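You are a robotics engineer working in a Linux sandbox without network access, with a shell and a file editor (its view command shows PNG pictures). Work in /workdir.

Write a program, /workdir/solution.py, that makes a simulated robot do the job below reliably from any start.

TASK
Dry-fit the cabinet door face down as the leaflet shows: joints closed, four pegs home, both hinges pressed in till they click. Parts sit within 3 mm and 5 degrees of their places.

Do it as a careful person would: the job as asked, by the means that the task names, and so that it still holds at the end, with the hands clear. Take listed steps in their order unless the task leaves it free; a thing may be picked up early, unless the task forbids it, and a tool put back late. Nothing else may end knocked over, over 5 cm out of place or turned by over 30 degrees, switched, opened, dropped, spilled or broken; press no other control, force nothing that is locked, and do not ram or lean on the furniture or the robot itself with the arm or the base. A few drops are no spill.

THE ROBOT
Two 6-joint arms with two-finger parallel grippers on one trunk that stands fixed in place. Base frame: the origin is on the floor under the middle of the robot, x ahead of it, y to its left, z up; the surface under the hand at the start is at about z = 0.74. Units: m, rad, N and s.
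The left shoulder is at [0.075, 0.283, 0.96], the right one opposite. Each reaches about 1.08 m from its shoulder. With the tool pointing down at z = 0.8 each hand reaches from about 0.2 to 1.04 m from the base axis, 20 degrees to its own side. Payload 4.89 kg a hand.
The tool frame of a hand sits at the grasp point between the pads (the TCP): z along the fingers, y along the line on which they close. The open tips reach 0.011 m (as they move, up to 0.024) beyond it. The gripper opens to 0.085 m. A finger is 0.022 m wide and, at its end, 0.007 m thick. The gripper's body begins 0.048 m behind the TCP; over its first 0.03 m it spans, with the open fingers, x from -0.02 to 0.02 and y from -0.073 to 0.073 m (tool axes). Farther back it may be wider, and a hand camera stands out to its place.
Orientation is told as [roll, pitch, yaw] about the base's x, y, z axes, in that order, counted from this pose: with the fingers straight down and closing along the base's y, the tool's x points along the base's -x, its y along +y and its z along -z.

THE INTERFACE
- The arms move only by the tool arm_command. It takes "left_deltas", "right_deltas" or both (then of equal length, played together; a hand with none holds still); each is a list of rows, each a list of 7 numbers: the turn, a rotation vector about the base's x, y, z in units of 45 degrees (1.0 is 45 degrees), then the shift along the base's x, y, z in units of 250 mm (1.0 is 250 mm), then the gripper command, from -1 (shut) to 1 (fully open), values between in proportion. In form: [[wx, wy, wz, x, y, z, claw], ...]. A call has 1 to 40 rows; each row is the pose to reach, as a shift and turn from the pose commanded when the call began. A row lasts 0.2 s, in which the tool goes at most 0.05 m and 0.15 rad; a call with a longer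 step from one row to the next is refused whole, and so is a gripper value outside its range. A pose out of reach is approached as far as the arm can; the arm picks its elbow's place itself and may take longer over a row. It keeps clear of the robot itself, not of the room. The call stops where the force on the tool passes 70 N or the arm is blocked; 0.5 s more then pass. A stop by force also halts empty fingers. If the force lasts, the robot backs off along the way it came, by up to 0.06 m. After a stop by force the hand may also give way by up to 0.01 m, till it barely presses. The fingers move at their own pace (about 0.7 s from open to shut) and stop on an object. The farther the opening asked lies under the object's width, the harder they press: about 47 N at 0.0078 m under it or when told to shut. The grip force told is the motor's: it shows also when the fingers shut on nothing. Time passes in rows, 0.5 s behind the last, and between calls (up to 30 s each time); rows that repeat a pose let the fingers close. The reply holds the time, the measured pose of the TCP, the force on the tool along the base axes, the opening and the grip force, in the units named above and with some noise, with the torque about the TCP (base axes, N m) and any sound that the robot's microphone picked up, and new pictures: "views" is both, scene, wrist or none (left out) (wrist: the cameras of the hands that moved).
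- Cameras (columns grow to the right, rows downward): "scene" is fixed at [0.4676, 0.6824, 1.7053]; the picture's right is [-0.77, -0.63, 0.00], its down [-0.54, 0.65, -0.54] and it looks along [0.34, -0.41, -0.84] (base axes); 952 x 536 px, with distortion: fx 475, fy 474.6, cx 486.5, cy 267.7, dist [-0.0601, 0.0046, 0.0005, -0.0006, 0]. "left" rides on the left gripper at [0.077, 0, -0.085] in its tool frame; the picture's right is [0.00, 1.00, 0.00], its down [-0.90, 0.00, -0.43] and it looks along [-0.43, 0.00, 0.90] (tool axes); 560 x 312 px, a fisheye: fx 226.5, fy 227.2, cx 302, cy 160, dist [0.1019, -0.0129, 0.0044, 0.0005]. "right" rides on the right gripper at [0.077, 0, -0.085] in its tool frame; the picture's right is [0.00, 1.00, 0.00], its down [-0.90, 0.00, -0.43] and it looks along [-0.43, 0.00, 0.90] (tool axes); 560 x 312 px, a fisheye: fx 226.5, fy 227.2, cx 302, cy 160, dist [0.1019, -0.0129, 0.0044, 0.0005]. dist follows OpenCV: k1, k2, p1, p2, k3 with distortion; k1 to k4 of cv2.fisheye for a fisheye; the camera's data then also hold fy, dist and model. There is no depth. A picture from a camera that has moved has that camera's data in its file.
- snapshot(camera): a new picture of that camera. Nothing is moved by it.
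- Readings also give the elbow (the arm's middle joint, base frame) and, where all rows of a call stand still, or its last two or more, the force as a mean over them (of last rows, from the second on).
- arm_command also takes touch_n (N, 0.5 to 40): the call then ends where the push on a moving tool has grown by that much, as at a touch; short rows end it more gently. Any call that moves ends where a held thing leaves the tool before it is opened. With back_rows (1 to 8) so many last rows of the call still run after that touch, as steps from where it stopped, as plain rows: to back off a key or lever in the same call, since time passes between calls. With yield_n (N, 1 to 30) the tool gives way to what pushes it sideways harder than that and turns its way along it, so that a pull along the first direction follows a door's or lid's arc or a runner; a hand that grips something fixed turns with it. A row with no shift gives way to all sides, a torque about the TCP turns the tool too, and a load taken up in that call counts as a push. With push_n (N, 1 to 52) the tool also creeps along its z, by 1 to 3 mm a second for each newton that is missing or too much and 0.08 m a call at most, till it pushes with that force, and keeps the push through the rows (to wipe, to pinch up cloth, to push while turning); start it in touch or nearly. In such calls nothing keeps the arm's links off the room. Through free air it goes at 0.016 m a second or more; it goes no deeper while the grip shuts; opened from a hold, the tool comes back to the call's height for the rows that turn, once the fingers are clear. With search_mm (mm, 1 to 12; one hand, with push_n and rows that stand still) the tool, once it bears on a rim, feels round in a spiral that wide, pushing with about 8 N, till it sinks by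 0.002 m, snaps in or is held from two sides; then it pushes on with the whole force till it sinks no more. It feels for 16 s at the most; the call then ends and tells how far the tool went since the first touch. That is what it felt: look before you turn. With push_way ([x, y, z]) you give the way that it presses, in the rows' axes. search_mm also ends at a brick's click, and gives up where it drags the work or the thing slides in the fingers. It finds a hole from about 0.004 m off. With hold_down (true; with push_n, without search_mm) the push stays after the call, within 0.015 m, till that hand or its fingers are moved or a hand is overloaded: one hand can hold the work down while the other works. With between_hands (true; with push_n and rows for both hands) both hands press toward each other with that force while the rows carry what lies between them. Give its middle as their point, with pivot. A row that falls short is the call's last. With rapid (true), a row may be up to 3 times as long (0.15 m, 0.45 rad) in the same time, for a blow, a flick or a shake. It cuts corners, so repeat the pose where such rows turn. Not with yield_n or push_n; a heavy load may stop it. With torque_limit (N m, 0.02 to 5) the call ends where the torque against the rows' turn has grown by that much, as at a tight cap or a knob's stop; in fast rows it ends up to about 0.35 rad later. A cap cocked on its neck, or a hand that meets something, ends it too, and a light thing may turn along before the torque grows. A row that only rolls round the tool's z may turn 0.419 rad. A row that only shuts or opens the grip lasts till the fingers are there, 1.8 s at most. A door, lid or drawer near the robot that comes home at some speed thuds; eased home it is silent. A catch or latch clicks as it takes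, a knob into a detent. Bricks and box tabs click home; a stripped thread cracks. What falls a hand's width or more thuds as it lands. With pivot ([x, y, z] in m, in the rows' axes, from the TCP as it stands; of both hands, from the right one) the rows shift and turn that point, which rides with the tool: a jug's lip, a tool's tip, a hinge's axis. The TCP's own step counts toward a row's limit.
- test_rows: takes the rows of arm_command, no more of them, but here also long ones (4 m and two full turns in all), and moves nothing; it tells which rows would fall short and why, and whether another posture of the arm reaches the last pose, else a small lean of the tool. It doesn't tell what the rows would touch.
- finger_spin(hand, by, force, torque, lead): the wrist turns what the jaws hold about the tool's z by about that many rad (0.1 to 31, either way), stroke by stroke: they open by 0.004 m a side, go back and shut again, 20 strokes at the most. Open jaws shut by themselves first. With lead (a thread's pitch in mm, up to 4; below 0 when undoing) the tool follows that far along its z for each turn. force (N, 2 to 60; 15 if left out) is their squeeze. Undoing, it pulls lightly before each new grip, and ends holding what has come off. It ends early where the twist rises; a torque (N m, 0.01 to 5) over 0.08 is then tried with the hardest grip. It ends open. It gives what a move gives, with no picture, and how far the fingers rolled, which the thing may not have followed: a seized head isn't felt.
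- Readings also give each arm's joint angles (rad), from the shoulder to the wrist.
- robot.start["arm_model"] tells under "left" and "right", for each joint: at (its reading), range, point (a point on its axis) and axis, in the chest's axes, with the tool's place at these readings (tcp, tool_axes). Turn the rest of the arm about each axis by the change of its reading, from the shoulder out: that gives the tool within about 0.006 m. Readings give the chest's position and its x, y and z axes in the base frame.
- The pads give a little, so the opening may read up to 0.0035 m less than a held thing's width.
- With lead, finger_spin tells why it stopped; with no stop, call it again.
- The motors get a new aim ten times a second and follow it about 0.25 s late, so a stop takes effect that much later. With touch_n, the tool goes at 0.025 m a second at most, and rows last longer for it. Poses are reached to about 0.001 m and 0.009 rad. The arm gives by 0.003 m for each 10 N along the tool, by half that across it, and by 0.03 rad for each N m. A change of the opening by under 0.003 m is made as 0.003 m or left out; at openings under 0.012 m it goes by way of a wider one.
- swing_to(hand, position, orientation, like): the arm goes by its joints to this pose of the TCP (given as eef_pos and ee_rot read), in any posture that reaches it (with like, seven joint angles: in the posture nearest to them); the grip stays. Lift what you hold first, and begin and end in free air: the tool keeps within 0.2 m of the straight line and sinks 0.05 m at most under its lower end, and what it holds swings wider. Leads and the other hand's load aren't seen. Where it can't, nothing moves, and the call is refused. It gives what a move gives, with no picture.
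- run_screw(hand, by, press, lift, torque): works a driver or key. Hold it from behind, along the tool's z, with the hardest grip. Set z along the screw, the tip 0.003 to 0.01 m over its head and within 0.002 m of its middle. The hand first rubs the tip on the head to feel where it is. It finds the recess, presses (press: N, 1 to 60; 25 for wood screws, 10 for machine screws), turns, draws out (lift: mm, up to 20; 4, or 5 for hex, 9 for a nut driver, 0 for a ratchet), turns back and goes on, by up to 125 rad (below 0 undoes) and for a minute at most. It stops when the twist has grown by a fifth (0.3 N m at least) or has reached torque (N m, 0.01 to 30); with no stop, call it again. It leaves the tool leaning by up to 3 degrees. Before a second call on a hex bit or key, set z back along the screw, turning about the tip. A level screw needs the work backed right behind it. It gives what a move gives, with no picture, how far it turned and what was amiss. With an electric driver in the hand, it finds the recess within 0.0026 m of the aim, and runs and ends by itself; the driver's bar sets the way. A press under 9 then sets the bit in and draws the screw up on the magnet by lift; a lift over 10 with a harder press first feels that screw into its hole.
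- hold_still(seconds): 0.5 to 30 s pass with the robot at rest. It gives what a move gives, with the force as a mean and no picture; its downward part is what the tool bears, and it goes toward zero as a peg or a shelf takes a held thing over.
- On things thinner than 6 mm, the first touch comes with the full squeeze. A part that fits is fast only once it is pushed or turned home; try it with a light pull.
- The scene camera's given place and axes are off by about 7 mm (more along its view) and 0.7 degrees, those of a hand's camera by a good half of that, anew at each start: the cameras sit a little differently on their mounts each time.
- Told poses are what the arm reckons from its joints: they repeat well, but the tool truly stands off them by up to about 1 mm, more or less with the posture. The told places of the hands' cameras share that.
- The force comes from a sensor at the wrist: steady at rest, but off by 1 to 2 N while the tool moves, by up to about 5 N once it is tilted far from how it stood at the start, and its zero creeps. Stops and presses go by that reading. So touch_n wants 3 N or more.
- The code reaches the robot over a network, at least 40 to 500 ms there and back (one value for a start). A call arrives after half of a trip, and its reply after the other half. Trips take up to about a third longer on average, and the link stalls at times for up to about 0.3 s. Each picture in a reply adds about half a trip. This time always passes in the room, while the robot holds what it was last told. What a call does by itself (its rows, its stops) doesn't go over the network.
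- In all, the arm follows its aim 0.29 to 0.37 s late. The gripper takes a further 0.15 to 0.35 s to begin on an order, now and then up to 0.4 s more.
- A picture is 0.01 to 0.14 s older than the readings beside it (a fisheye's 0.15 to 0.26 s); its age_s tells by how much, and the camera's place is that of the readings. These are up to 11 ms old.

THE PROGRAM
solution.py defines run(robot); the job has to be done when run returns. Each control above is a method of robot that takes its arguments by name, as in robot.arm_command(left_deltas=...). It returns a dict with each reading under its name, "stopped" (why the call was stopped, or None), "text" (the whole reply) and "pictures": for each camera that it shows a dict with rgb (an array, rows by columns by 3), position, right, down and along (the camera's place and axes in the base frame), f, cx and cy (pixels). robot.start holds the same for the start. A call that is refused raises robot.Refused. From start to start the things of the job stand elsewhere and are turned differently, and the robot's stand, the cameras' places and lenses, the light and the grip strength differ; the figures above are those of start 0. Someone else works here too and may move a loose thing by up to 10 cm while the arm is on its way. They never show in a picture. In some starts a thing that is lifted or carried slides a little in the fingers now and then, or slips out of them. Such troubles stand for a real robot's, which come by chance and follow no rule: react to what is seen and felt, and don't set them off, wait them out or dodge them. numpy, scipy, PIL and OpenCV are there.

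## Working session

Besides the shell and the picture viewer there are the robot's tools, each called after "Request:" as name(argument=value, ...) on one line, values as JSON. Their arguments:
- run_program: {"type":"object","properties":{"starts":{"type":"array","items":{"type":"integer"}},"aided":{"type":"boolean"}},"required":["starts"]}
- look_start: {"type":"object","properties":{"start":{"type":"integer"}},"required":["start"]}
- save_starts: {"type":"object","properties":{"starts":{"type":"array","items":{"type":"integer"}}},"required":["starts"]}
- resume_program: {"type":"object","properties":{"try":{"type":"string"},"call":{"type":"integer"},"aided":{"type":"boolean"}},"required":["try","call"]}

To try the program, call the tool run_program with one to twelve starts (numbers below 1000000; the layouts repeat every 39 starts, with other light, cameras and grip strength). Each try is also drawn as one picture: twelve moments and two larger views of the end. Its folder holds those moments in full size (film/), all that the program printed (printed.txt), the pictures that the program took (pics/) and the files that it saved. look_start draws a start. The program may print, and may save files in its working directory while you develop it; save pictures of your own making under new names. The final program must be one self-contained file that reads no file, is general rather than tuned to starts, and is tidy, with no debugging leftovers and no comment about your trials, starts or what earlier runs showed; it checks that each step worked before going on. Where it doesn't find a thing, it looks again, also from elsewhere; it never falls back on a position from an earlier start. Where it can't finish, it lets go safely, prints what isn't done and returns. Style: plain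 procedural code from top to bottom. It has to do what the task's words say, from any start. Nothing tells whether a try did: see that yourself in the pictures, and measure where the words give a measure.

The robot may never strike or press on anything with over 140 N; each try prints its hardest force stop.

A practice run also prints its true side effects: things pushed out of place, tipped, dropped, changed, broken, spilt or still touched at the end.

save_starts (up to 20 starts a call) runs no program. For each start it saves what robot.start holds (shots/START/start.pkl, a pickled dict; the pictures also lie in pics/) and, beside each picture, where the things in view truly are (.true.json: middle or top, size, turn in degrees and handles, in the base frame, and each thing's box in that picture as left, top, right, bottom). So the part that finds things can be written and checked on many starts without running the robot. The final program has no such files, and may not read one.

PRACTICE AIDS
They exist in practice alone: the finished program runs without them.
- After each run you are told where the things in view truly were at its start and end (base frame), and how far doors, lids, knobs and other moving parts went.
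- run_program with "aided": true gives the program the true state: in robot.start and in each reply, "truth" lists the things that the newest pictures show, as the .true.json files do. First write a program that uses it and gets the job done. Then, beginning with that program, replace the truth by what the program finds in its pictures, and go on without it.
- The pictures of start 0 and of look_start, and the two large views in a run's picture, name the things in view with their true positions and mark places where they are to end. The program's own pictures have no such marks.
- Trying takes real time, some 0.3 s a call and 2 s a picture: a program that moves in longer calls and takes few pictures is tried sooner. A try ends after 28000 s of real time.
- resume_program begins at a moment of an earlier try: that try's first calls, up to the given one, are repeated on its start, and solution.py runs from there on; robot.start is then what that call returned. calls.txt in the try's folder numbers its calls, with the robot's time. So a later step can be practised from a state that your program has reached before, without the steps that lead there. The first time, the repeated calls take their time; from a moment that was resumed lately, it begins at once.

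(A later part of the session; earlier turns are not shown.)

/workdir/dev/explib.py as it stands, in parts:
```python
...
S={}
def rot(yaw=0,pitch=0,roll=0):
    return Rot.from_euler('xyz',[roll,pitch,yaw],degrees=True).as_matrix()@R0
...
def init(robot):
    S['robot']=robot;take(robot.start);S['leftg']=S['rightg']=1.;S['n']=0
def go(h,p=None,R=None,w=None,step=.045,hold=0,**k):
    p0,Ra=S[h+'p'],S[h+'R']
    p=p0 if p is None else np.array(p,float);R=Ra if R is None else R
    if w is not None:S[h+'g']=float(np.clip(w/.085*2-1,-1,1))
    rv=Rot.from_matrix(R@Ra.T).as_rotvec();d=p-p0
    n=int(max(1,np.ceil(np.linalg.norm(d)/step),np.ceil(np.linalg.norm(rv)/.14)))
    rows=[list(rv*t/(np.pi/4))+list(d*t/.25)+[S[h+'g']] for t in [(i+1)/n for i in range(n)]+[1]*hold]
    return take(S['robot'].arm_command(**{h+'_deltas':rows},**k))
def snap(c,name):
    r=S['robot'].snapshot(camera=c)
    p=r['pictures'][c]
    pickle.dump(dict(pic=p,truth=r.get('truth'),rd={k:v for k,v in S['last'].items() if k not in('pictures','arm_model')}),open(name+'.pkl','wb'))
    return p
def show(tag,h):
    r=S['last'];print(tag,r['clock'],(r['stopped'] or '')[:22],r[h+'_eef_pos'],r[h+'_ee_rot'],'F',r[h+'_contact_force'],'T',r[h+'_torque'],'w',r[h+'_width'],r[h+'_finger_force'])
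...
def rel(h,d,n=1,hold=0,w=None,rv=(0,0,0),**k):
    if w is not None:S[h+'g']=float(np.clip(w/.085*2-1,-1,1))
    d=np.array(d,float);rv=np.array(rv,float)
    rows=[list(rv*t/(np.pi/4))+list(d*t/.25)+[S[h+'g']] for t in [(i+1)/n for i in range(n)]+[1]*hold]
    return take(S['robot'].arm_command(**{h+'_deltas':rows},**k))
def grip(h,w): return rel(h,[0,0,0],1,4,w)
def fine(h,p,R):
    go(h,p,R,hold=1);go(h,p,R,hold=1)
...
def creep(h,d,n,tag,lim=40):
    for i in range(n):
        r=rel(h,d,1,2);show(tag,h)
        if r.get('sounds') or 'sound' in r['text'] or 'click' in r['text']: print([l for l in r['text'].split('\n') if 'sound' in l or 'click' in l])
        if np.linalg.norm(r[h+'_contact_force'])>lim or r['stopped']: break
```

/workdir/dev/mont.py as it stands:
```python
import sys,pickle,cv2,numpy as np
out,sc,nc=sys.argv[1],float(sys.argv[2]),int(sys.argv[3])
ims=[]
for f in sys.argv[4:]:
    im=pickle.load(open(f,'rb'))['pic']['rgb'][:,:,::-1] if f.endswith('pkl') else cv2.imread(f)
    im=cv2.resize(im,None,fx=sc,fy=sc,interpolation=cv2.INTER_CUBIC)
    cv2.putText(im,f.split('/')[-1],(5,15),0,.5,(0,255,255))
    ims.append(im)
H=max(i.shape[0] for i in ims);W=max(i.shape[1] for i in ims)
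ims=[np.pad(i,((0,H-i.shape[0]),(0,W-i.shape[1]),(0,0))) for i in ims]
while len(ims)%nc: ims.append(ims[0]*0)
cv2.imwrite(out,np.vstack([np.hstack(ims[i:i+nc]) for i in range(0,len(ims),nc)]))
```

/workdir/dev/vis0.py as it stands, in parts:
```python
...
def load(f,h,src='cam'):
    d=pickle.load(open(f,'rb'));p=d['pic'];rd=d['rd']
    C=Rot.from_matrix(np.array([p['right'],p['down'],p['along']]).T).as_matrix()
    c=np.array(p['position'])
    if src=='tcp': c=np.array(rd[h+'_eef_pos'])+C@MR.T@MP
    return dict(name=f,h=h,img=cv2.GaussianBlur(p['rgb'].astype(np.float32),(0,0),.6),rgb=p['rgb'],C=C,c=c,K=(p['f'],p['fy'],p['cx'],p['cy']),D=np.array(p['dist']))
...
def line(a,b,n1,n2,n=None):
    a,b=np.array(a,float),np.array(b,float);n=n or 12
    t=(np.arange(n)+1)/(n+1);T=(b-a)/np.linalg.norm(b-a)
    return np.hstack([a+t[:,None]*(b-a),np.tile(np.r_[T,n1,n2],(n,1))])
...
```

```bash
cd /workdir; head -75 runs/005_start2/printed.txt | cut -c1-150 | grep -v -E "^(right_|chest|left_)"; cd runs/005_start2; python3 ../../dev/mont.py /tmp/a.png 1.15 3 laid.pkl over.pkl held2.pkl held3.pkl free3.pkl free4.pkl up0.pkl up1.pkl up2.pkl held5.pkl held6.pkl in6.pkl in7.pkl peg_over.pkl peg_pre.pkl
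```

```text
down 7.6  [0.7638, 0.271, 0.7757] [0.004, -0.002, 0.398] F [-0.1, 0.3, 0.6] T [-0.05, -0.02, 0.01] w 0.0452 0.1
grip 10.0  [0.7637, 0.271, 0.7757] [0.004, -0.002, 0.398] F [0.1, 0.3, 0.4] T [-0.07, 0.04, 0.0] w 0.0179 49.5
up 11.3  [0.7637, 0.271, 0.8357] [0.004, -0.002, 0.398] F [0.2, 1.1, -1.8] T [-0.18, 0.01, -0.02] w 0.0179 48.8
tcp [0.76       0.19155003 0.77468618] corner [0.76  0.204 0.751] [0.76       0.21754455 0.76833624]
down 30.1  [0.7599, 0.191, 0.7744] [0.001, 0.908, -1.571] F [1.6, -2.8, 1.5] T [0.06, 0.2, 0.23] w 0.0447 0.1
grip 32.6  [0.7599, 0.191, 0.7743] [0.003, 0.908, -1.569] F [1.9, -3.3, 1.8] T [0.03, 0.21, 0.24] w 0.0179 48.7
stand [0.7599     0.21814164 0.80499894]
stood 42.8 stopped in row 10 (lef [0.7597, 0.2186, 0.8043] [0.007, -0.904, -1.576] F [-0.9, 1.9, -0.3] T [-0.37, -0.17, 0.11] w 0.0179 48.8
down 65.4  [0.76, 0.2023, 0.8104] [-0.001, -0.429, 1.567] F [1.7, -1.3, 0.0] T [0.16, 0.25, 0.13] w 0.0447 0.1
grip 67.9  [0.7599, 0.2023, 0.8103] [-0.001, -0.429, 1.567] F [1.0, -1.6, 0.3] T [0.17, 0.18, 0.1] w 0.0179 48.3
pre 74.9  [0.9032, 0.1998, 0.8348] [0.0, -0.435, -0.005] F [-0.4, 0.5, -0.3] T [-0.07, -0.01, -0.04] w 0.0179 48.4
hinge 76.3  [0.9042, 0.1996, 0.8335] [0.0, -0.435, -0.005] F [-0.7, 0.7, -0.2] T [-0.09, -0.05, -0.04] w 0.0179 48.9
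hinge 77.7  [0.9034, 0.1997, 0.8324] [0.0, -0.435, -0.005] F [-1.0, 0.5, -0.3] T [-0.05, -0.08, -0.04] w 0.0179 49.0
hinge 79.0  [0.9037, 0.1999, 0.8312] [0.0, -0.435, -0.005] F [-1.1, 0.3, 0.3] T [-0.05, -0.07, -0.02] w 0.0179 48.6
hinge 80.4  [0.9037, 0.1998, 0.8291] [0.0, -0.435, -0.005] F [-1.3, 0.8, 0.6] T [-0.11, -0.09, -0.05] w 0.0179 48.8
hinge 81.8  [0.9038, 0.1996, 0.8283] [0.0, -0.435, -0.005] F [-0.7, 0.8, 0.7] T [-0.12, -0.1, -0.03] w 0.0179 49.1
hinge 83.1  [0.9041, 0.1996, 0.8262] [0.0, -0.433, -0.005] F [-0.7, 0.6, 0.0] T [-0.07, -0.03, -0.01] w 0.0179 49.4
hinge 84.5  [0.9039, 0.1998, 0.8246] [0.0, -0.435, -0.005] F [-0.9, -0.3, 0.2] T [0.03, -0.04, 0.02] w 0.0179 48.9
hinge 86.0  [0.904, 0.1999, 0.8236] [0.0, -0.435, -0.005] F [-0.8, 0.7, 0.1] T [-0.11, -0.03, -0.04] w 0.0179 48.8
hinge 87.4  [0.904, 0.1997, 0.8222] [0.0, -0.435, -0.005] F [-0.7, 0.5, 0.3] T [-0.06, -0.01, -0.03] w 0.0179 48.8
hinge 88.7  [0.904, 0.1993, 0.8202] [0.0, -0.435, -0.005] F [-0.3, 0.6, 0.5] T [-0.1, 0.04, -0.03] w 0.0179 49.1
hinge 90.1  [0.9038, 0.1995, 0.8193] [0.0, -0.433, -0.005] F [-0.1, 0.0, 1.1] T [0.0, 0.11, 0.01] w 0.0179 48.7
hinge 91.4  [0.9039, 0.1995, 0.8192] [0.0, -0.433, -0.005] F [0.0, 0.1, 4.9] T [-0.01, 0.2, 0.01] w 0.0179 49.3
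hinge 92.8  [0.9039, 0.1995, 0.8192] [0.0, -0.433, -0.005] F [-0.4, 0.2, 6.8] T [-0.02, 0.24, 0.01] w 0.0179 48.8
hinge 94.2  [0.904, 0.1995, 0.8192] [0.0, -0.433, -0.005] F [-0.7, 0.1, 8.2] T [0.03, 0.28, 0.04] w 0.0179 48.8
hinge 95.7  [0.9039, 0.1995, 0.8191] [0.0, -0.435, -0.004] F [-1.9, 0.8, 11.2] T [-0.04, 0.23, 0.01] w 0.0179 48.9
hinge 97.0  [0.9036, 0.1996, 0.8191] [0.0, -0.437, -0.005] F [0.2, -0.2, 12.7] T [-0.01, 0.22, 0.0] w 0.0179 48.3
hinge 98.4  [0.9039, 0.1996, 0.8191] [0.0, -0.435, -0.003] F [-1.9, 0.7, 15.9] T [-0.03, 0.28, 0.02] w 0.0179 48.8
hinge 99.7  [0.904, 0.1995, 0.8191] [0.0, -0.435, -0.003] F [-2.7, 1.2, 17.4] T [-0.04, 0.33, 0.03] w 0.0179 48.7
hinge 101.1  [0.904, 0.1995, 0.819] [0.0, -0.437, -0.003] F [-3.3, 1.3, 20.7] T [-0.03, 0.36, 0.04] w 0.0179 48.9
hinge 102.5  [0.9039, 0.1996, 0.819] [0.0, -0.441, -0.003] F [-1.4, 0.2, 22.3] T [-0.01, 0.31, 0.03] w 0.0179 48.6
hinge 103.8  [0.9041, 0.1995, 0.8189] [0.0, -0.441, -0.002] F [-4.4, 1.5, 25.6] T [-0.01, 0.32, 0.08] w 0.0179 48.8
hinge 105.2  [0.904, 0.1996, 0.8188] [0.0, -0.445, -0.003] F [-2.6, 0.5, 27.2] T [-0.01, 0.26, 0.04] w 0.0179 49.3
hinge 106.5  [0.904, 0.1996, 0.8188] [0.0, -0.446, -0.004] F [-2.9, 0.7, 30.3] T [-0.01, 0.25, 0.04] w 0.0179 49.0
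hinge 107.9  [0.9041, 0.1995, 0.8185] [0.0, -0.448, -0.004] F [-2.9, 0.7, 31.7] T [0.0, 0.22, 0.05] w 0.0179 49.1
clock: 107.9
left joints allow a turn about the tool's z of: [3.142, -2.967]
down 123.9  [0.8937, -0.1096, 0.7904] [0.0, -0.349, -0.002] F [-0.2, 0.2, 0.8] T [0.0, -0.02, 0.05] w 0.0299 0.0
grip 126.3  [0.8937, -0.1096, 0.7904] [0.0, -0.349, -0.002] F [-0.6, 0.2, 1.0] T [0.0, -0.04, 0.03] w 0.0081 48.6
pull 127.7  [0.8936, -0.1097, 0.7924] [0.0, -0.349, -0.002] F [-1.2, -0.1, 0.4] T [0.02, -0.17, 0.03] w 0.0081 48.6
pull 129.0  [0.8935, -0.1097, 0.7946] [0.0, -0.349, -0.002] F [-0.8, -0.1, -0.1] T [0.02, -0.12, 0.01] w 0.0081 48.7
pull 130.4  [0.8937, -0.1097, 0.7966] [0.0, -0.349, -0.002] F [-1.0, -0.2, 0.0] T [0.06, -0.16, 0.03] w 0.0081 49.2
pull 131.8  [0.8935, -0.1096, 0.7988] [0.0, -0.349, -0.002] F [-1.2, -0.3, 0.4] T [0.06, -0.15, 0.01] w 0.0081 48.3
pull 133.1  [0.8937, -0.1096, 0.8007] [0.0, -0.349, -0.002] F [-0.7, 0.3, -0.1] T [0.01, -0.13, -0.01] w 0.0081 48.5
pull 134.5  [0.8936, -0.1097, 0.8029] [0.0, -0.349, -0.002] F [-0.4, 0.0, 0.0] T [0.01, -0.06, 0.02] w 0.0081 48.9
pull 135.8  [0.8937, -0.1097, 0.8048] [0.0, -0.349, -0.002] F [-0.7, 0.3, 0.2] T [-0.02, -0.09, 0.01] w 0.0081 49.1
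pull 137.2  [0.8936, -0.1099, 0.8069] [0.0, -0.349, -0.002] F [-0.5, 0.6, 0.4] T [-0.05, -0.08, -0.03] w 0.0081 49.2
pull 138.5  [0.8935, -0.1096, 0.8089] [0.0, -0.349, -0.002] F [-1.2, 0.3, 0.3] T [-0.01, -0.17, -0.01] w 0.0081 49.1
peg 145.1  [0.8806, 0.0054, 0.812] [0.004, -0.347, -0.002] F [-0.9, 0.3, 0.8] T [-0.02, -0.1, 0.03] w 0.0081 49.0
peg 146.5  [0.8804, 0.0055, 0.8105] [0.004, -0.347, -0.002] F [-0.9, 0.0, 0.6] T [0.02, -0.11, 0.05] w 0.0081 48.9
peg 147.9  [0.8805, 0.0055, 0.809] [0.004, -0.347, -0.002] F [-0.6, -0.2, 1.0] T [0.03, -0.08, 0.05] w 0.0081 49.4
peg 149.2  [0.8805, 0.0052, 0.8087] [0.002, -0.347, -0.002] F [-0.7, -0.5, 2.9] T [-0.02, -0.11, 0.03] w 0.0081 48.6
peg 150.6  [0.8803, 0.0048, 0.8084] [0.002, -0.349, -0.002] F [-1.2, -1.1, 5.9] T [-0.08, -0.11, 0.01] w 0.0081 48.9
peg 151.9  [0.8802, 0.0047, 0.8043] [0.003, -0.346, -0.002] F [-1.7, 0.3, 0.7] T [-0.03, -0.15, 0.01] w 0.0081 49.2
peg 153.3  [0.8803, 0.0048, 0.8032] [0.003, -0.348, -0.002] F [-0.5, 0.2, 0.9] T [0.01, -0.05, 0.02] w 0.0081 49.1
```

View /tmp/a.png

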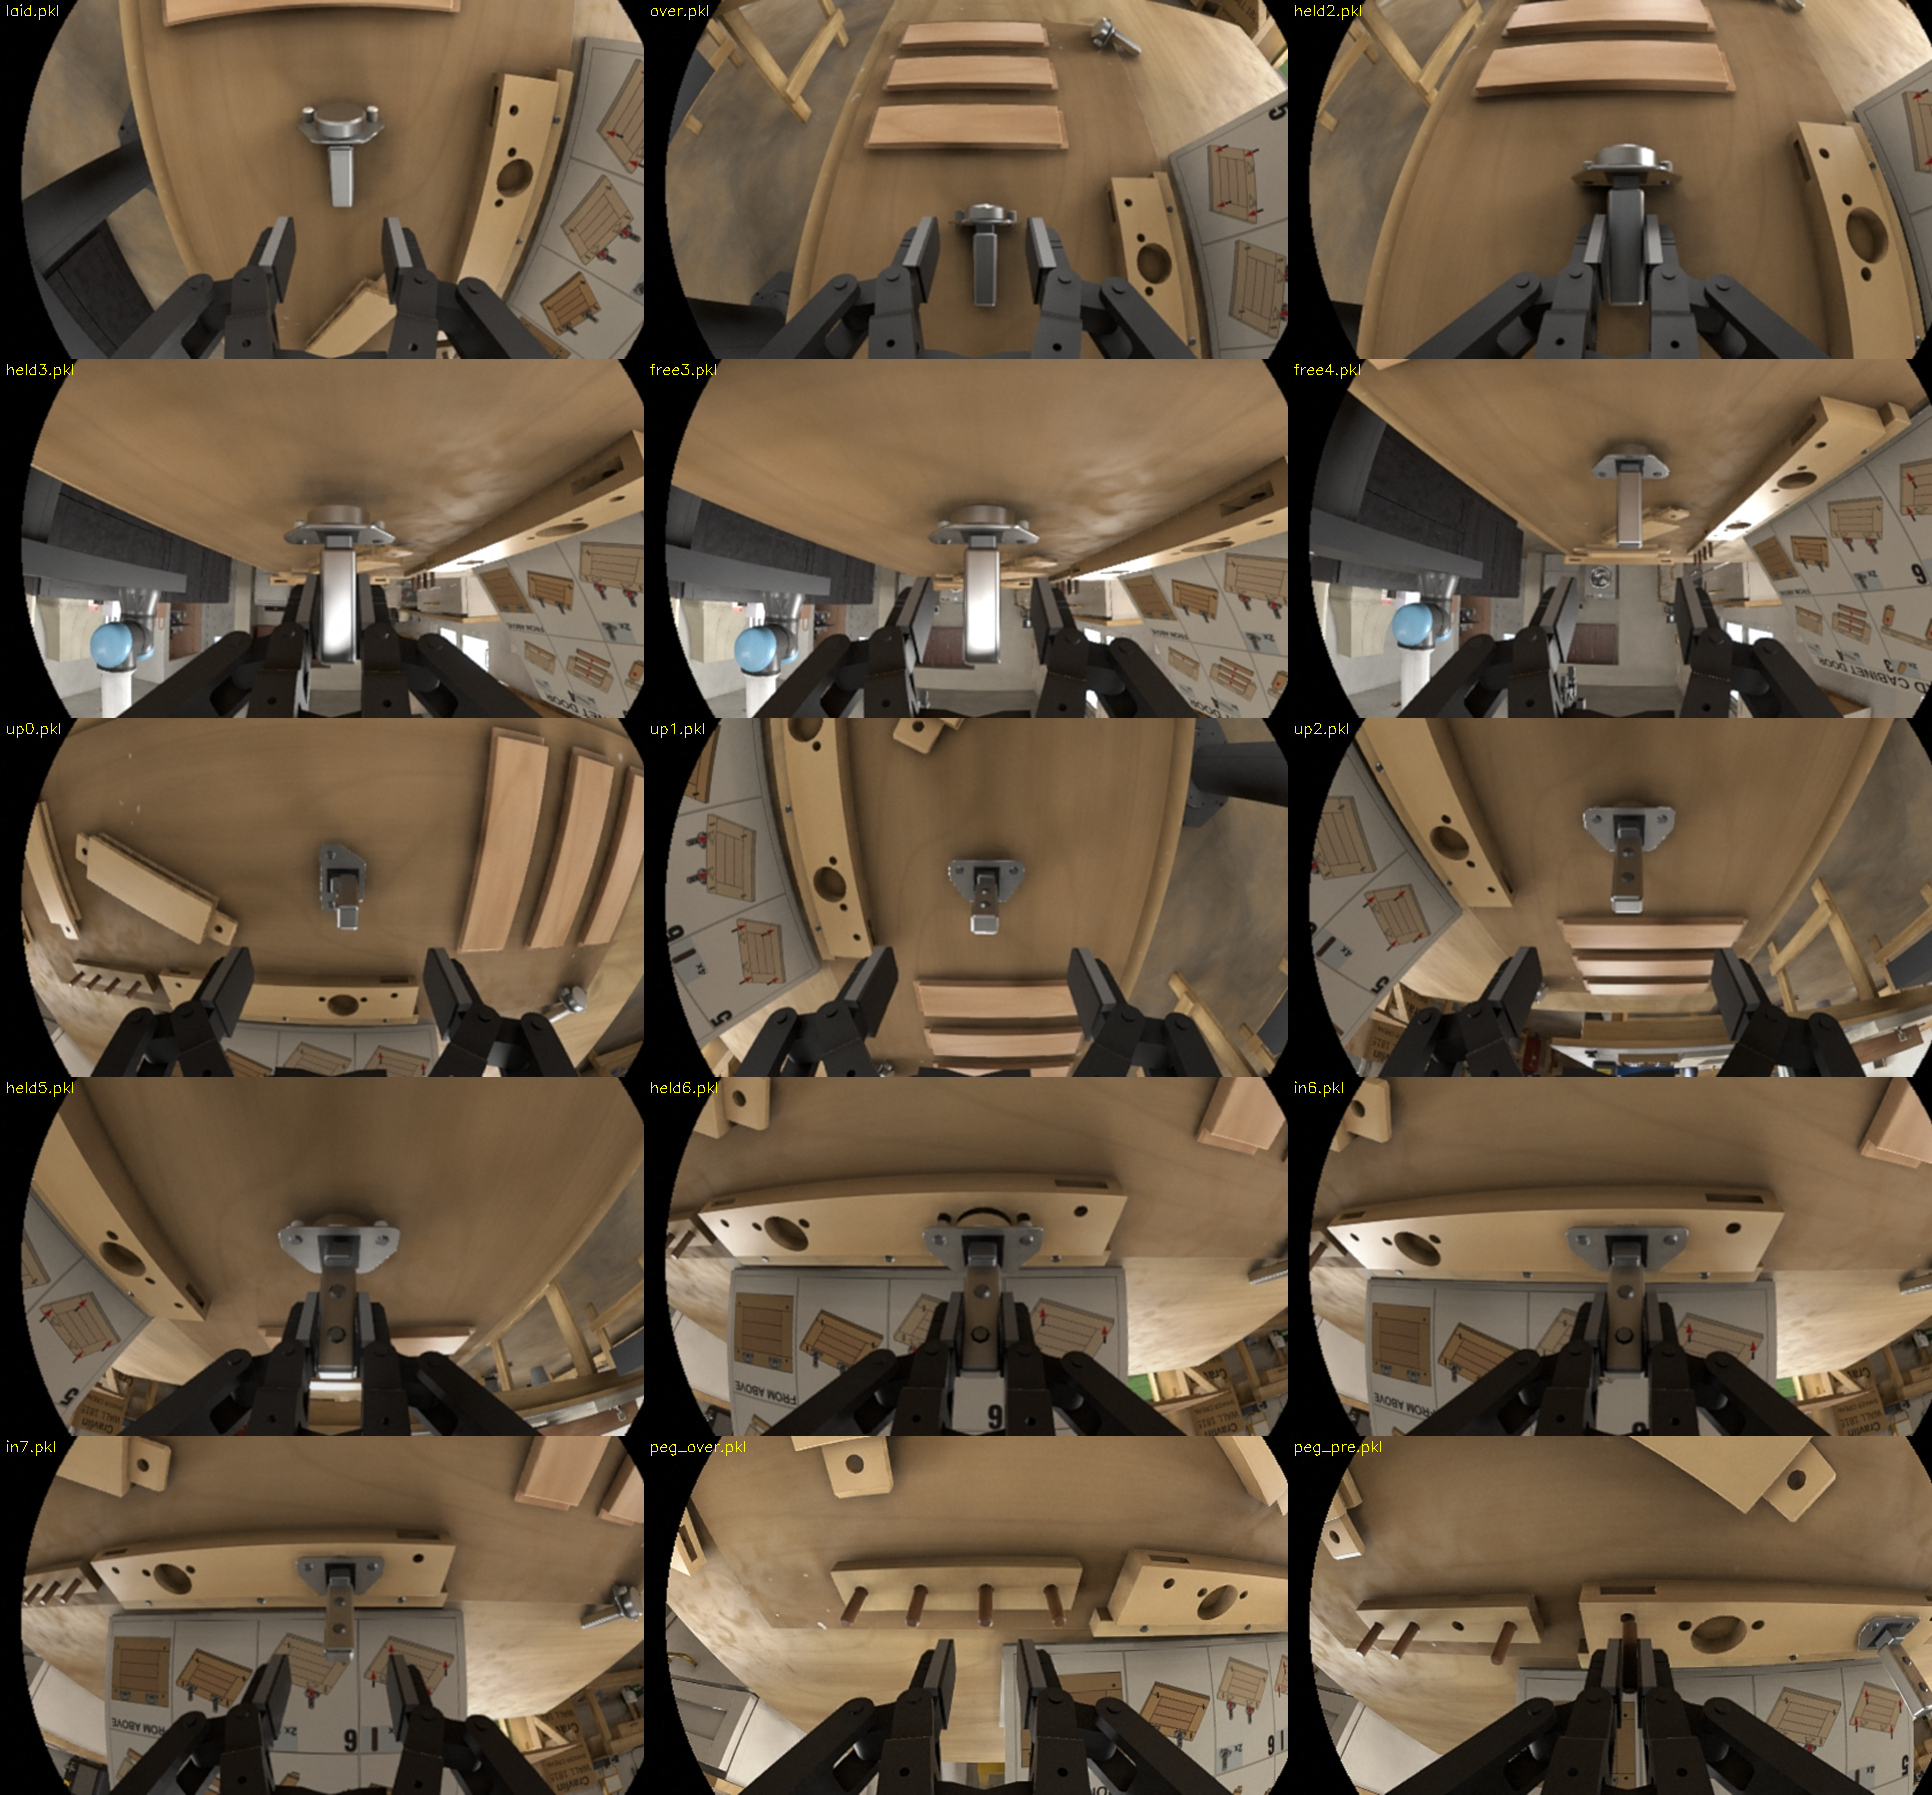

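```bash
cd /workdir; grep -n -E " (101|102|103|104|105|106|107|108)\.[0-9] s" runs/005_start2/calls.txt; cat dev/explib.py > solution.py; cat >> solution.py <<'E'
def zt(R): return R[:,2]
def run(robot):
    init(robot);S['leftg']=-1
    y0=.13;L='left';Rr='right';zb=.749
    for i in range(22):
        r=rel(L,[0,0,-.0015],1,2);show('hinge',L)
        ex=[l for l in r['text'].split('\n') if not l.startswith(('left','right','chest','clock'))]
        if ex: print(ex,[k for k in r if not k.startswith(('left','right','chest'))])
        if r['left_contact_force'][2]>58 or r['stopped']:break
    snap(L,'in6')
    while S['last']['left_contact_force'][2]>4: rel(L,[0,0,.004],1,1)
    creep(L,[0,0,.002],3,'pull',4)
    rel(L,[0,0,-.006],2)
    grip(L,.05);rel(L,[-.02,0,.07],3,hold=2);snap(L,'in7')
    go(L,[.6,.45,1.05],rot(0))
    R=rot(0,-20);top=np.array([.9,-.11,.789]);p=top-[0,0,.016]-zt(R)*.018
    go(Rr,p+[0,0,.08],R,.03);fine(Rr,p+[0,0,.04],R);go(Rr,p,R,step=.005,touch_n=5);show('down',Rr);grip(Rr,0);show('grip',Rr)
    inh=S['rightR'].T@(top-[0,0,.04]-S['rightp'])
    rel(Rr,[0,0,.06],3)
    p=np.array([.887,y0-.125,.768])-R@inh
    go(Rr,p+[0,0,.04],R);fine(Rr,p+[0,0,.004],R)
    creep(Rr,[0,0,-.004],18,'peg',55)
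    snap(Rr,'peg_in');grip(Rr,.03);rel(Rr,[-.01,0,.06],3,hold=2);snap(Rr,'peg_done')
E
```

```text
70:70 101.1 s arm_command
71:71 102.5 s arm_command
72:72 103.8 s arm_command
73:73 105.2 s arm_command
74:74 106.5 s arm_command
75:75 107.9 s arm_command
76:76 108.0 s snapshot
```

Request:
resume_program(try="005_start2", call=73)

```text
start 2: the program ran to its end; ended at 195 s after 65 calls; force stops 0; side effects: none; picture: runs/006_start2/film.png
truly, at the start (base frame, m): plain stile middle [0.724, -0.313, 0.758], turned 160.0 degrees; grooved rail middle [0.766, 0.001, 0.758], turned 150.0 degrees; grooved rail middle [0.735, -0.17, 0.758], turned 90.0 degrees; beadboard plank middle [0.735, 0.345, 0.755], turned 0.0 degrees; beadboard plank middle [0.735, 0.43, 0.755], turned 0.0 degrees; beadboard plank middle [0.735, 0.515, 0.755], turned 0.0 degrees; walnut peg middle [0.9, -0.07, 0.769], turned -90.0 degrees; walnut peg middle [0.9, -0.11, 0.769], turned -90.0 degrees; walnut peg middle [0.9, -0.15, 0.769], turned -90.0 degrees; walnut peg middle [0.9, -0.19, 0.769], turned -90.0 degrees; cup hinge middle [0.753, 0.266, 0.761], turned 113.0 degrees; cup hinge middle [0.953, 0.52, 0.757], turned 78.0 degrees; door parts board middle [0.775, 0.13, 0.751], turned -90.0 degrees; hinge stile middle [0.9, 0.13, 0.758], turned -90.0 degrees
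truly, at the end (base frame, m): plain stile middle [0.724, -0.313, 0.758], turned 160.0 degrees; grooved rail middle [0.766, 0.001, 0.758], turned 150.0 degrees; grooved rail middle [0.735, -0.17, 0.758], turned 90.0 degrees; beadboard plank middle [0.735, 0.345, 0.755], turned 0.0 degrees; beadboard plank middle [0.735, 0.43, 0.755], turned 0.0 degrees; beadboard plank middle [0.736, 0.515, 0.755], turned 0.0 degrees; walnut peg middle [0.9, -0.07, 0.769], turned -90.0 degrees; walnut peg middle [0.832, -0.025, 0.753], turned -152.0 degrees; walnut peg middle [0.9, -0.15, 0.769], turned -90.0 degrees; walnut peg middle [0.9, -0.19, 0.769], turned -90.0 degrees; cup hinge middle [0.898, 0.198, 0.795], turned -91.0 degrees; cup hinge middle [0.953, 0.52, 0.757], turned 78.0 degrees; hinge stile middle [0.893, 0.128, 0.758], turned -91.0 degrees; door parts board middle [0.775, 0.13, 0.751], turned -90.0 degrees; cabinet door leaflet middle [1.068, 0.115, 0.873], turned -89.0 degrees
004] F [-2.3, 1.9, 38.2] T [-0.02, 0.05, 0.02] w 0.0177 48.8
hinge 133.8  [0.9051, 0.1995, 0.7961] [-0.002, -0.456, -0.003] F [-2.7, 2.5, 41.5] T [-0.06, 0.15, -0.01] w 0.0177 48.7
hinge 135.1  [0.9051, 0.1995, 0.7961] [-0.002, -0.456, -0.003] F [-3.4, 2.6, 42.8] T [-0.07, 0.12, -0.02] w 0.0177 48.9
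pull 144.7  [0.9037, 0.1998, 0.7991] [0.003, -0.435, -0.007] F [-0.8, 0.2, -1.6] T [0.09, -0.05, -0.03] w 0.0177 48.5
pull 146.1  [0.9041, 0.2, 0.8007] [0.003, -0.435, -0.007] F [-0.6, 0.1, -2.0] T [0.09, -0.05, -0.02] w 0.0177 48.7
pull 147.4  [0.904, 0.199, 0.803] [0.003, -0.435, -0.007] F [-0.9, 0.6, -2.2] T [0.06, -0.1, -0.06] w 0.0177 48.8
down 163.6  [0.8937, -0.1094, 0.7902] [-0.004, -0.346, -0.003] F [-0.9, 0.4, 0.7] T [-0.02, -0.09, 0.02] w 0.0299 0.0
grip 165.9  [0.8937, -0.1097, 0.7902] [-0.005, -0.346, -0.003] F [-0.8, -1.4, 1.1] T [-0.01, -0.06, 0.03] w 0.0081 48.7
peg 172.3  [0.8809, 0.005, 0.8089] [-0.003, -0.353, 0.005] F [-0.9, 0.0, 1.1] T [0.03, -0.1, 0.04] w 0.0081 48.5
peg 173.7  [0.8809, 0.0051, 0.8087] [-0.003, -0.356, 0.005] F [-2.4, -0.3, 7.1] T [-0.02, -0.13, 0.03] w 0.0081 48.6
peg 175.1  [0.881, 0.0052, 0.8087] [-0.003, -0.358, 0.003] F [-3.3, -1.0, 13.6] T [-0.03, -0.09, 0.02] w 0.0081 49.2
peg 176.4  [0.881, 0.0051, 0.8086] [0.0, -0.363, 0.004] F [-3.7, 0.4, 19.6] T [-0.04, -0.15, 0.01] w 0.0081 48.7
peg 177.8  [0.8814, 0.0052, 0.8084] [0.0, -0.368, 0.003] F [-4.4, -0.4, 25.0] T [-0.03, -0.19, 0.01] w 0.0081 49.4
peg 179.1  [0.8818, 0.0051, 0.8075] [0.0, -0.373, 0.003] F [-4.3, -1.6, 28.9] T [-0.05, -0.24, 0.0] w 0.0081 48.7
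peg 180.5  [0.8821, 0.0052, 0.8058] [-0.001, -0.375, 0.002] F [-4.0, -1.9, 32.4] T [-0.09, -0.19, -0.02] w 0.0081 48.3
peg 181.9  [0.8824, 0.0054, 0.8043] [0.0, -0.379, 0.001] F [-5.2, -2.6, 36.1] T [-0.07, -0.27, 0.02] w 0.0081 49.3
peg 183.2  [0.883, 0.0056, 0.7941] [0.001, -0.366, 0.003] F [-0.6, -0.3, 27.2] T [-0.01, -0.02, 0.01] w 0.0081 49.0
peg 184.6  [0.8829, 0.0056, 0.7941] [0.002, -0.372, 0.002] F [0.2, -0.2, 33.5] T [0.01, -0.05, 0.03] w 0.0081 48.6
peg 186.0  [0.8828, 0.0056, 0.7941] [0.004, -0.373, 0.002] F [-1.3, -1.1, 39.4] T [-0.02, 0.03, 0.02] w 0.0081 48.9
peg 187.3  [0.8828, 0.0056, 0.794] [0.003, -0.375, 0.002] F [-3.5, -2.2, 45.6] T [-0.02, 0.02, 0.04] w 0.0081 48.8
peg 188.7  [0.8827, 0.0056, 0.794] [0.004, -0.378, 0.002] F [-5.3, -3.2, 51.9] T [-0.05, 0.09, 0.02] w 0.0081 48.3
peg 190.1  [0.8827, 0.0056, 0.794] [0.003, -0.38, 0.002] F [-7.5, -4.0, 58.1] T [-0.09, 0.08, 0.05] w 0.0081 48.8
```

```bash
cd /workdir; head -32 runs/006_start2/printed.txt | cut -c1-250; cd runs/006_start2;  python3 ../../dev/mont.py /tmp/a.png 1.5 2 in6.pkl in7.pkl peg_in.pkl peg_done.pkl
```

```text
hinge 106.5  [0.9043, 0.1994, 0.8188] [0.0, -0.447, -0.004] F [-2.7, 1.0, 30.1] T [-0.06, 0.24, 0.02] w 0.0179 49.8
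hinge 107.9  [0.9044, 0.1993, 0.8187] [0.0, -0.448, -0.004] F [-2.9, 0.7, 31.6] T [0.0, 0.22, 0.05] w 0.0179 48.6
hinge 109.3  [0.9038, 0.1995, 0.8176] [0.0, -0.454, -0.003] F [-5.1, 1.9, 32.8] T [-0.09, 0.05, -0.02] w 0.0179 48.7
['heard: snap'] ['stopped', 'text', 'clock', 'heard', 'pictures']
hinge 110.6  [0.9039, 0.1995, 0.8176] [0.0, -0.454, -0.003] F [-8.1, 3.0, 35.3] T [-0.08, 0.03, -0.03] w 0.0179 49.0
hinge 112.0  [0.9039, 0.1995, 0.8176] [0.0, -0.454, -0.003] F [-7.8, 2.8, 36.8] T [-0.06, 0.1, -0.02] w 0.0179 48.6
hinge 113.3  [0.904, 0.1995, 0.8171] [0.0, -0.457, -0.003] F [-8.7, 3.0, 39.4] T [-0.04, 0.06, -0.02] w 0.0179 48.4
hinge 114.7  [0.9038, 0.1996, 0.8164] [0.0, -0.461, -0.005] F [-6.5, 1.6, 39.5] T [0.01, -0.04, 0.0] w 0.0179 48.9
hinge 116.1  [0.9043, 0.1996, 0.8148] [0.0, -0.461, -0.003] F [-6.3, 1.3, 38.7] T [0.05, -0.18, 0.02] w 0.0179 48.6
hinge 117.4  [0.9045, 0.1994, 0.8132] [0.0, -0.461, -0.003] F [-5.8, 3.1, 39.4] T [0.06, -0.14, 0.03] w 0.0179 48.6
hinge 118.8  [0.9048, 0.1996, 0.8117] [0.0, -0.461, -0.003] F [-5.9, 3.5, 39.8] T [0.0, -0.12, 0.01] w 0.0179 48.6
hinge 120.1  [0.9049, 0.1994, 0.8103] [0.0, -0.461, -0.003] F [-5.8, 3.6, 39.5] T [0.01, -0.12, 0.0] w 0.0179 48.9
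hinge 121.5  [0.905, 0.1995, 0.8093] [0.0, -0.463, -0.004] F [-3.1, 2.2, 40.3] T [0.03, -0.12, 0.01] w 0.0179 48.7
hinge 122.8  [0.9052, 0.1996, 0.8085] [0.0, -0.464, -0.003] F [-3.1, 2.4, 40.3] T [0.0, -0.13, 0.0] w 0.0179 48.8
hinge 124.2  [0.9051, 0.1995, 0.8066] [0.0, -0.464, -0.003] F [-3.3, 2.6, 40.1] T [-0.01, -0.17, -0.01] w 0.0179 49.0
hinge 125.6  [0.9052, 0.1995, 0.8051] [0.0, -0.463, -0.003] F [-3.6, 2.7, 40.1] T [-0.03, -0.18, -0.02] w 0.0179 49.0
hinge 127.0  [0.9051, 0.1996, 0.7961] [-0.002, -0.454, -0.002] F [-1.9, 1.3, 29.6] T [-0.04, -0.12, 0.05] w 0.0177 48.4
hinge 128.3  [0.9051, 0.1996, 0.7961] [-0.002, -0.454, -0.002] F [-0.8, 1.8, 31.6] T [-0.08, -0.03, 0.01] w 0.0177 48.3
hinge 129.7  [0.9051, 0.1996, 0.7961] [-0.002, -0.454, -0.002] F [-1.3, 1.7, 33.4] T [-0.04, -0.02, 0.02] w 0.0177 48.6
hinge 131.1  [0.9051, 0.1995, 0.7961] [-0.002, -0.454, -0.002] F [-2.2, 2.3, 36.4] T [-0.07, -0.02, 0.0] w 0.0177 48.1
hinge 132.4  [0.9051, 0.1995, 0.7961] [-0.002, -0.454, -0.004] F [-2.3, 1.9, 38.2] T [-0.02, 0.05, 0.02] w 0.0177 48.8
hinge 133.8  [0.9051, 0.1995, 0.7961] [-0.002, -0.456, -0.003] F [-2.7, 2.5, 41.5] T [-0.06, 0.15, -0.01] w 0.0177 48.7
hinge 135.1  [0.9051, 0.1995, 0.7961] [-0.002, -0.456, -0.003] F [-3.4, 2.6, 42.8] T [-0.07, 0.12, -0.02] w 0.0177 48.9
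pull 144.7  [0.9037, 0.1998, 0.7991] [0.003, -0.435, -0.007] F [-0.8, 0.2, -1.6] T [0.09, -0.05, -0.03] w 0.0177 48.5
pull 146.1  [0.9041, 0.2, 0.8007] [0.003, -0.435, -0.007] F [-0.6, 0.1, -2.0] T [0.09, -0.05, -0.02] w 0.0177 48.7
pull 147.4  [0.904, 0.199, 0.803] [0.003, -0.435, -0.007] F [-0.9, 0.6, -2.2] T [0.06, -0.1, -0.06] w 0.0177 48.8
down 163.6  [0.8937, -0.1094, 0.7902] [-0.004, -0.346, -0.003] F [-0.9, 0.4, 0.7] T [-0.02, -0.09, 0.02] w 0.0299 0.0
grip 165.9  [0.8937, -0.1097, 0.7902] [-0.005, -0.346, -0.003] F [-0.8, -1.4, 1.1] T [-0.01, -0.06, 0.03] w 0.0081 48.7
peg 172.3  [0.8809, 0.005, 0.8089] [-0.003, -0.353, 0.005] F [-0.9, 0.0, 1.1] T [0.03, -0.1, 0.04] w 0.0081 48.5
peg 173.7  [0.8809, 0.0051, 0.8087] [-0.003, -0.356, 0.005] F [-2.4, -0.3, 7.1] T [-0.02, -0.13, 0.03] w 0.0081 48.6
peg 175.1  [0.881, 0.0052, 0.8087] [-0.003, -0.358, 0.003] F [-3.3, -1.0, 13.6] T [-0.03, -0.09, 0.02] w 0.0081 49.2
peg 176.4  [0.881, 0.0051, 0.8086] [0.0, -0.363, 0.004] F [-3.7, 0.4, 19.6] T [-0.04, -0.15, 0.01] w 0.0081 48.7
```

View /tmp/a.png

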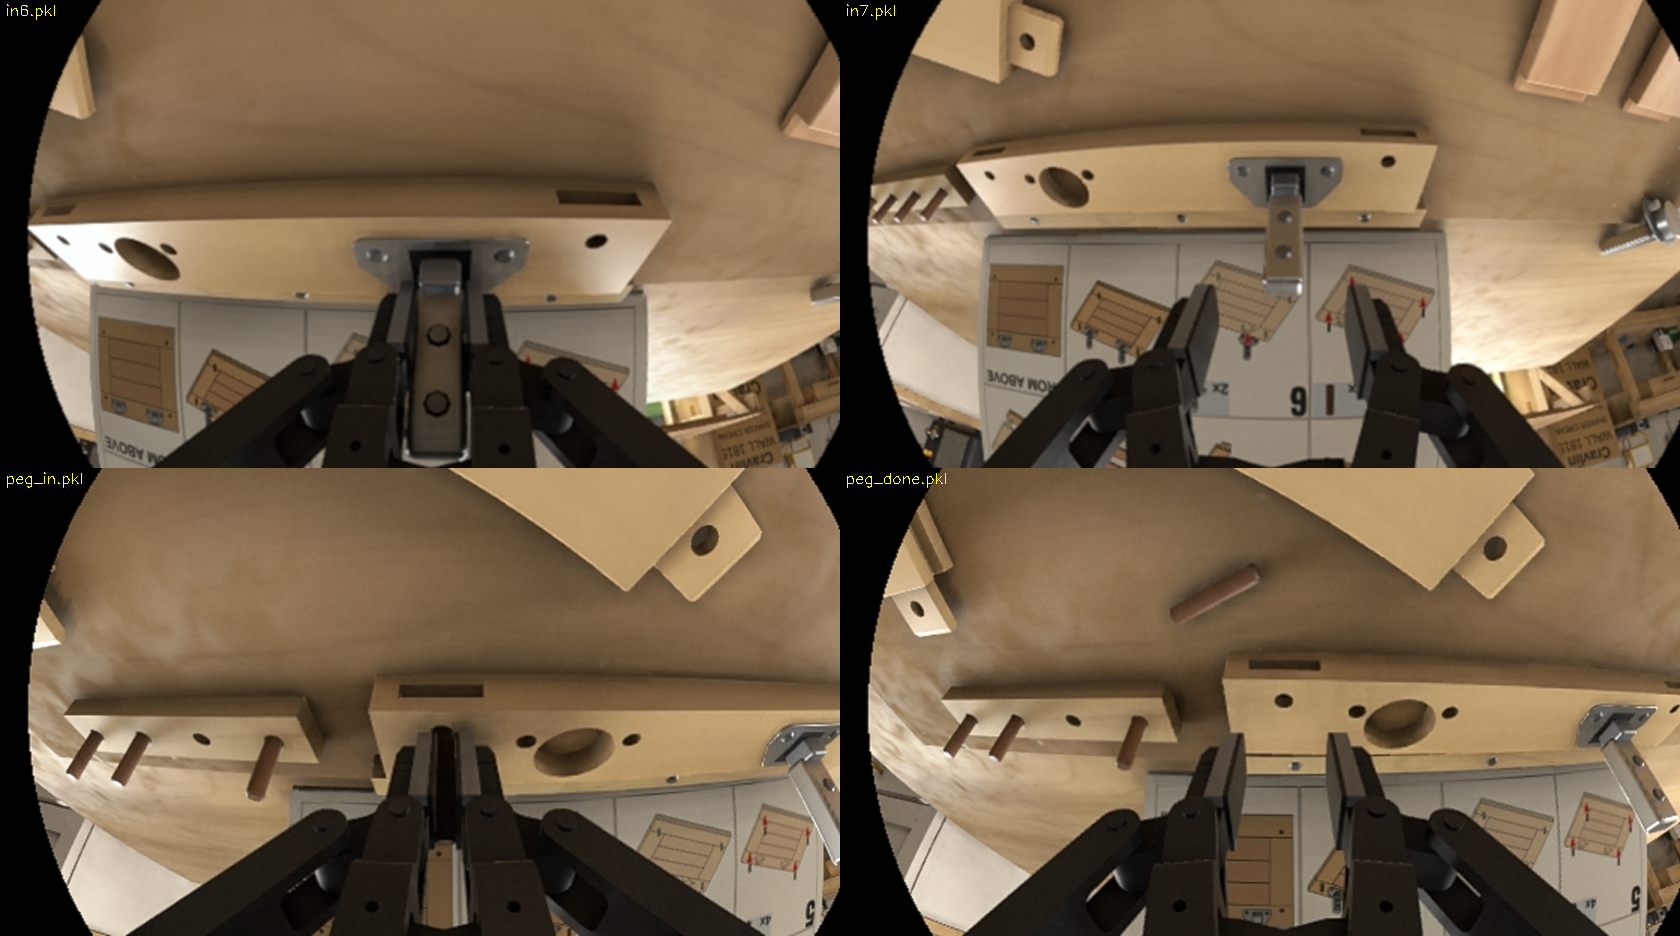

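```bash
cd /workdir; python3 - <<'E'
import pickle,json,cv2,numpy as np
tiles=[]
for s in [0,4,10,13,24,36,38,12,30]:
    d=pickle.load(open(f'shots/{s}/start.pkl','rb'));p=d['pictures']['scene']
    b=[t for t in json.load(open(f'shots/{s}/pics/000_scene.true.json'))['things'] if t['name']=='door parts board'][0]['centre']
    xs=b[0]+.7-np.arange(0,1.05,.0025);ys=b[1]+.85-np.arange(0,1.65,.0025)
    P=np.stack([*np.meshgrid(xs,ys,indexing='ij'),np.full((len(xs),len(ys)),.74)],-1).reshape(-1,3)
    X=(P-p['position'])@np.array([p['right'],p['down'],p['along']]).T
    u=cv2.projectPoints(X,np.zeros(3),np.zeros(3),np.array([[p['f'],0,p['cx']],[0,p['fy'],p['cy']],[0,0,1]]),p['dist'])[0].reshape(len(xs),len(ys),2).astype(np.float32)
    im=cv2.remap(p['rgb'][:,:,::-1],u[...,0],u[...,1],cv2.INTER_LINEAR)
    for k in np.arange(-.8,.81,.1): cv2.line(im,(int((.85-k)/.0025),410),(int((.85-k)/.0025),420 if abs(k)>.01 else 380),(0,255,0))
    for k in np.arange(-.3,.71,.1): cv2.line(im,(0,int((.7-k)/.0025)),(10 if abs(k)>.01 else 30,int((.7-k)/.0025)),(0,255,0))
    cv2.putText(im,str(s),(35,20),0,.7,(0,255,255),2)
    tiles.append(im)
cv2.imwrite('/tmp/a.png',np.vstack([np.hstack(tiles[i:i+3]) for i in(0,3,6)]))
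E
```

```text
(no output)
```

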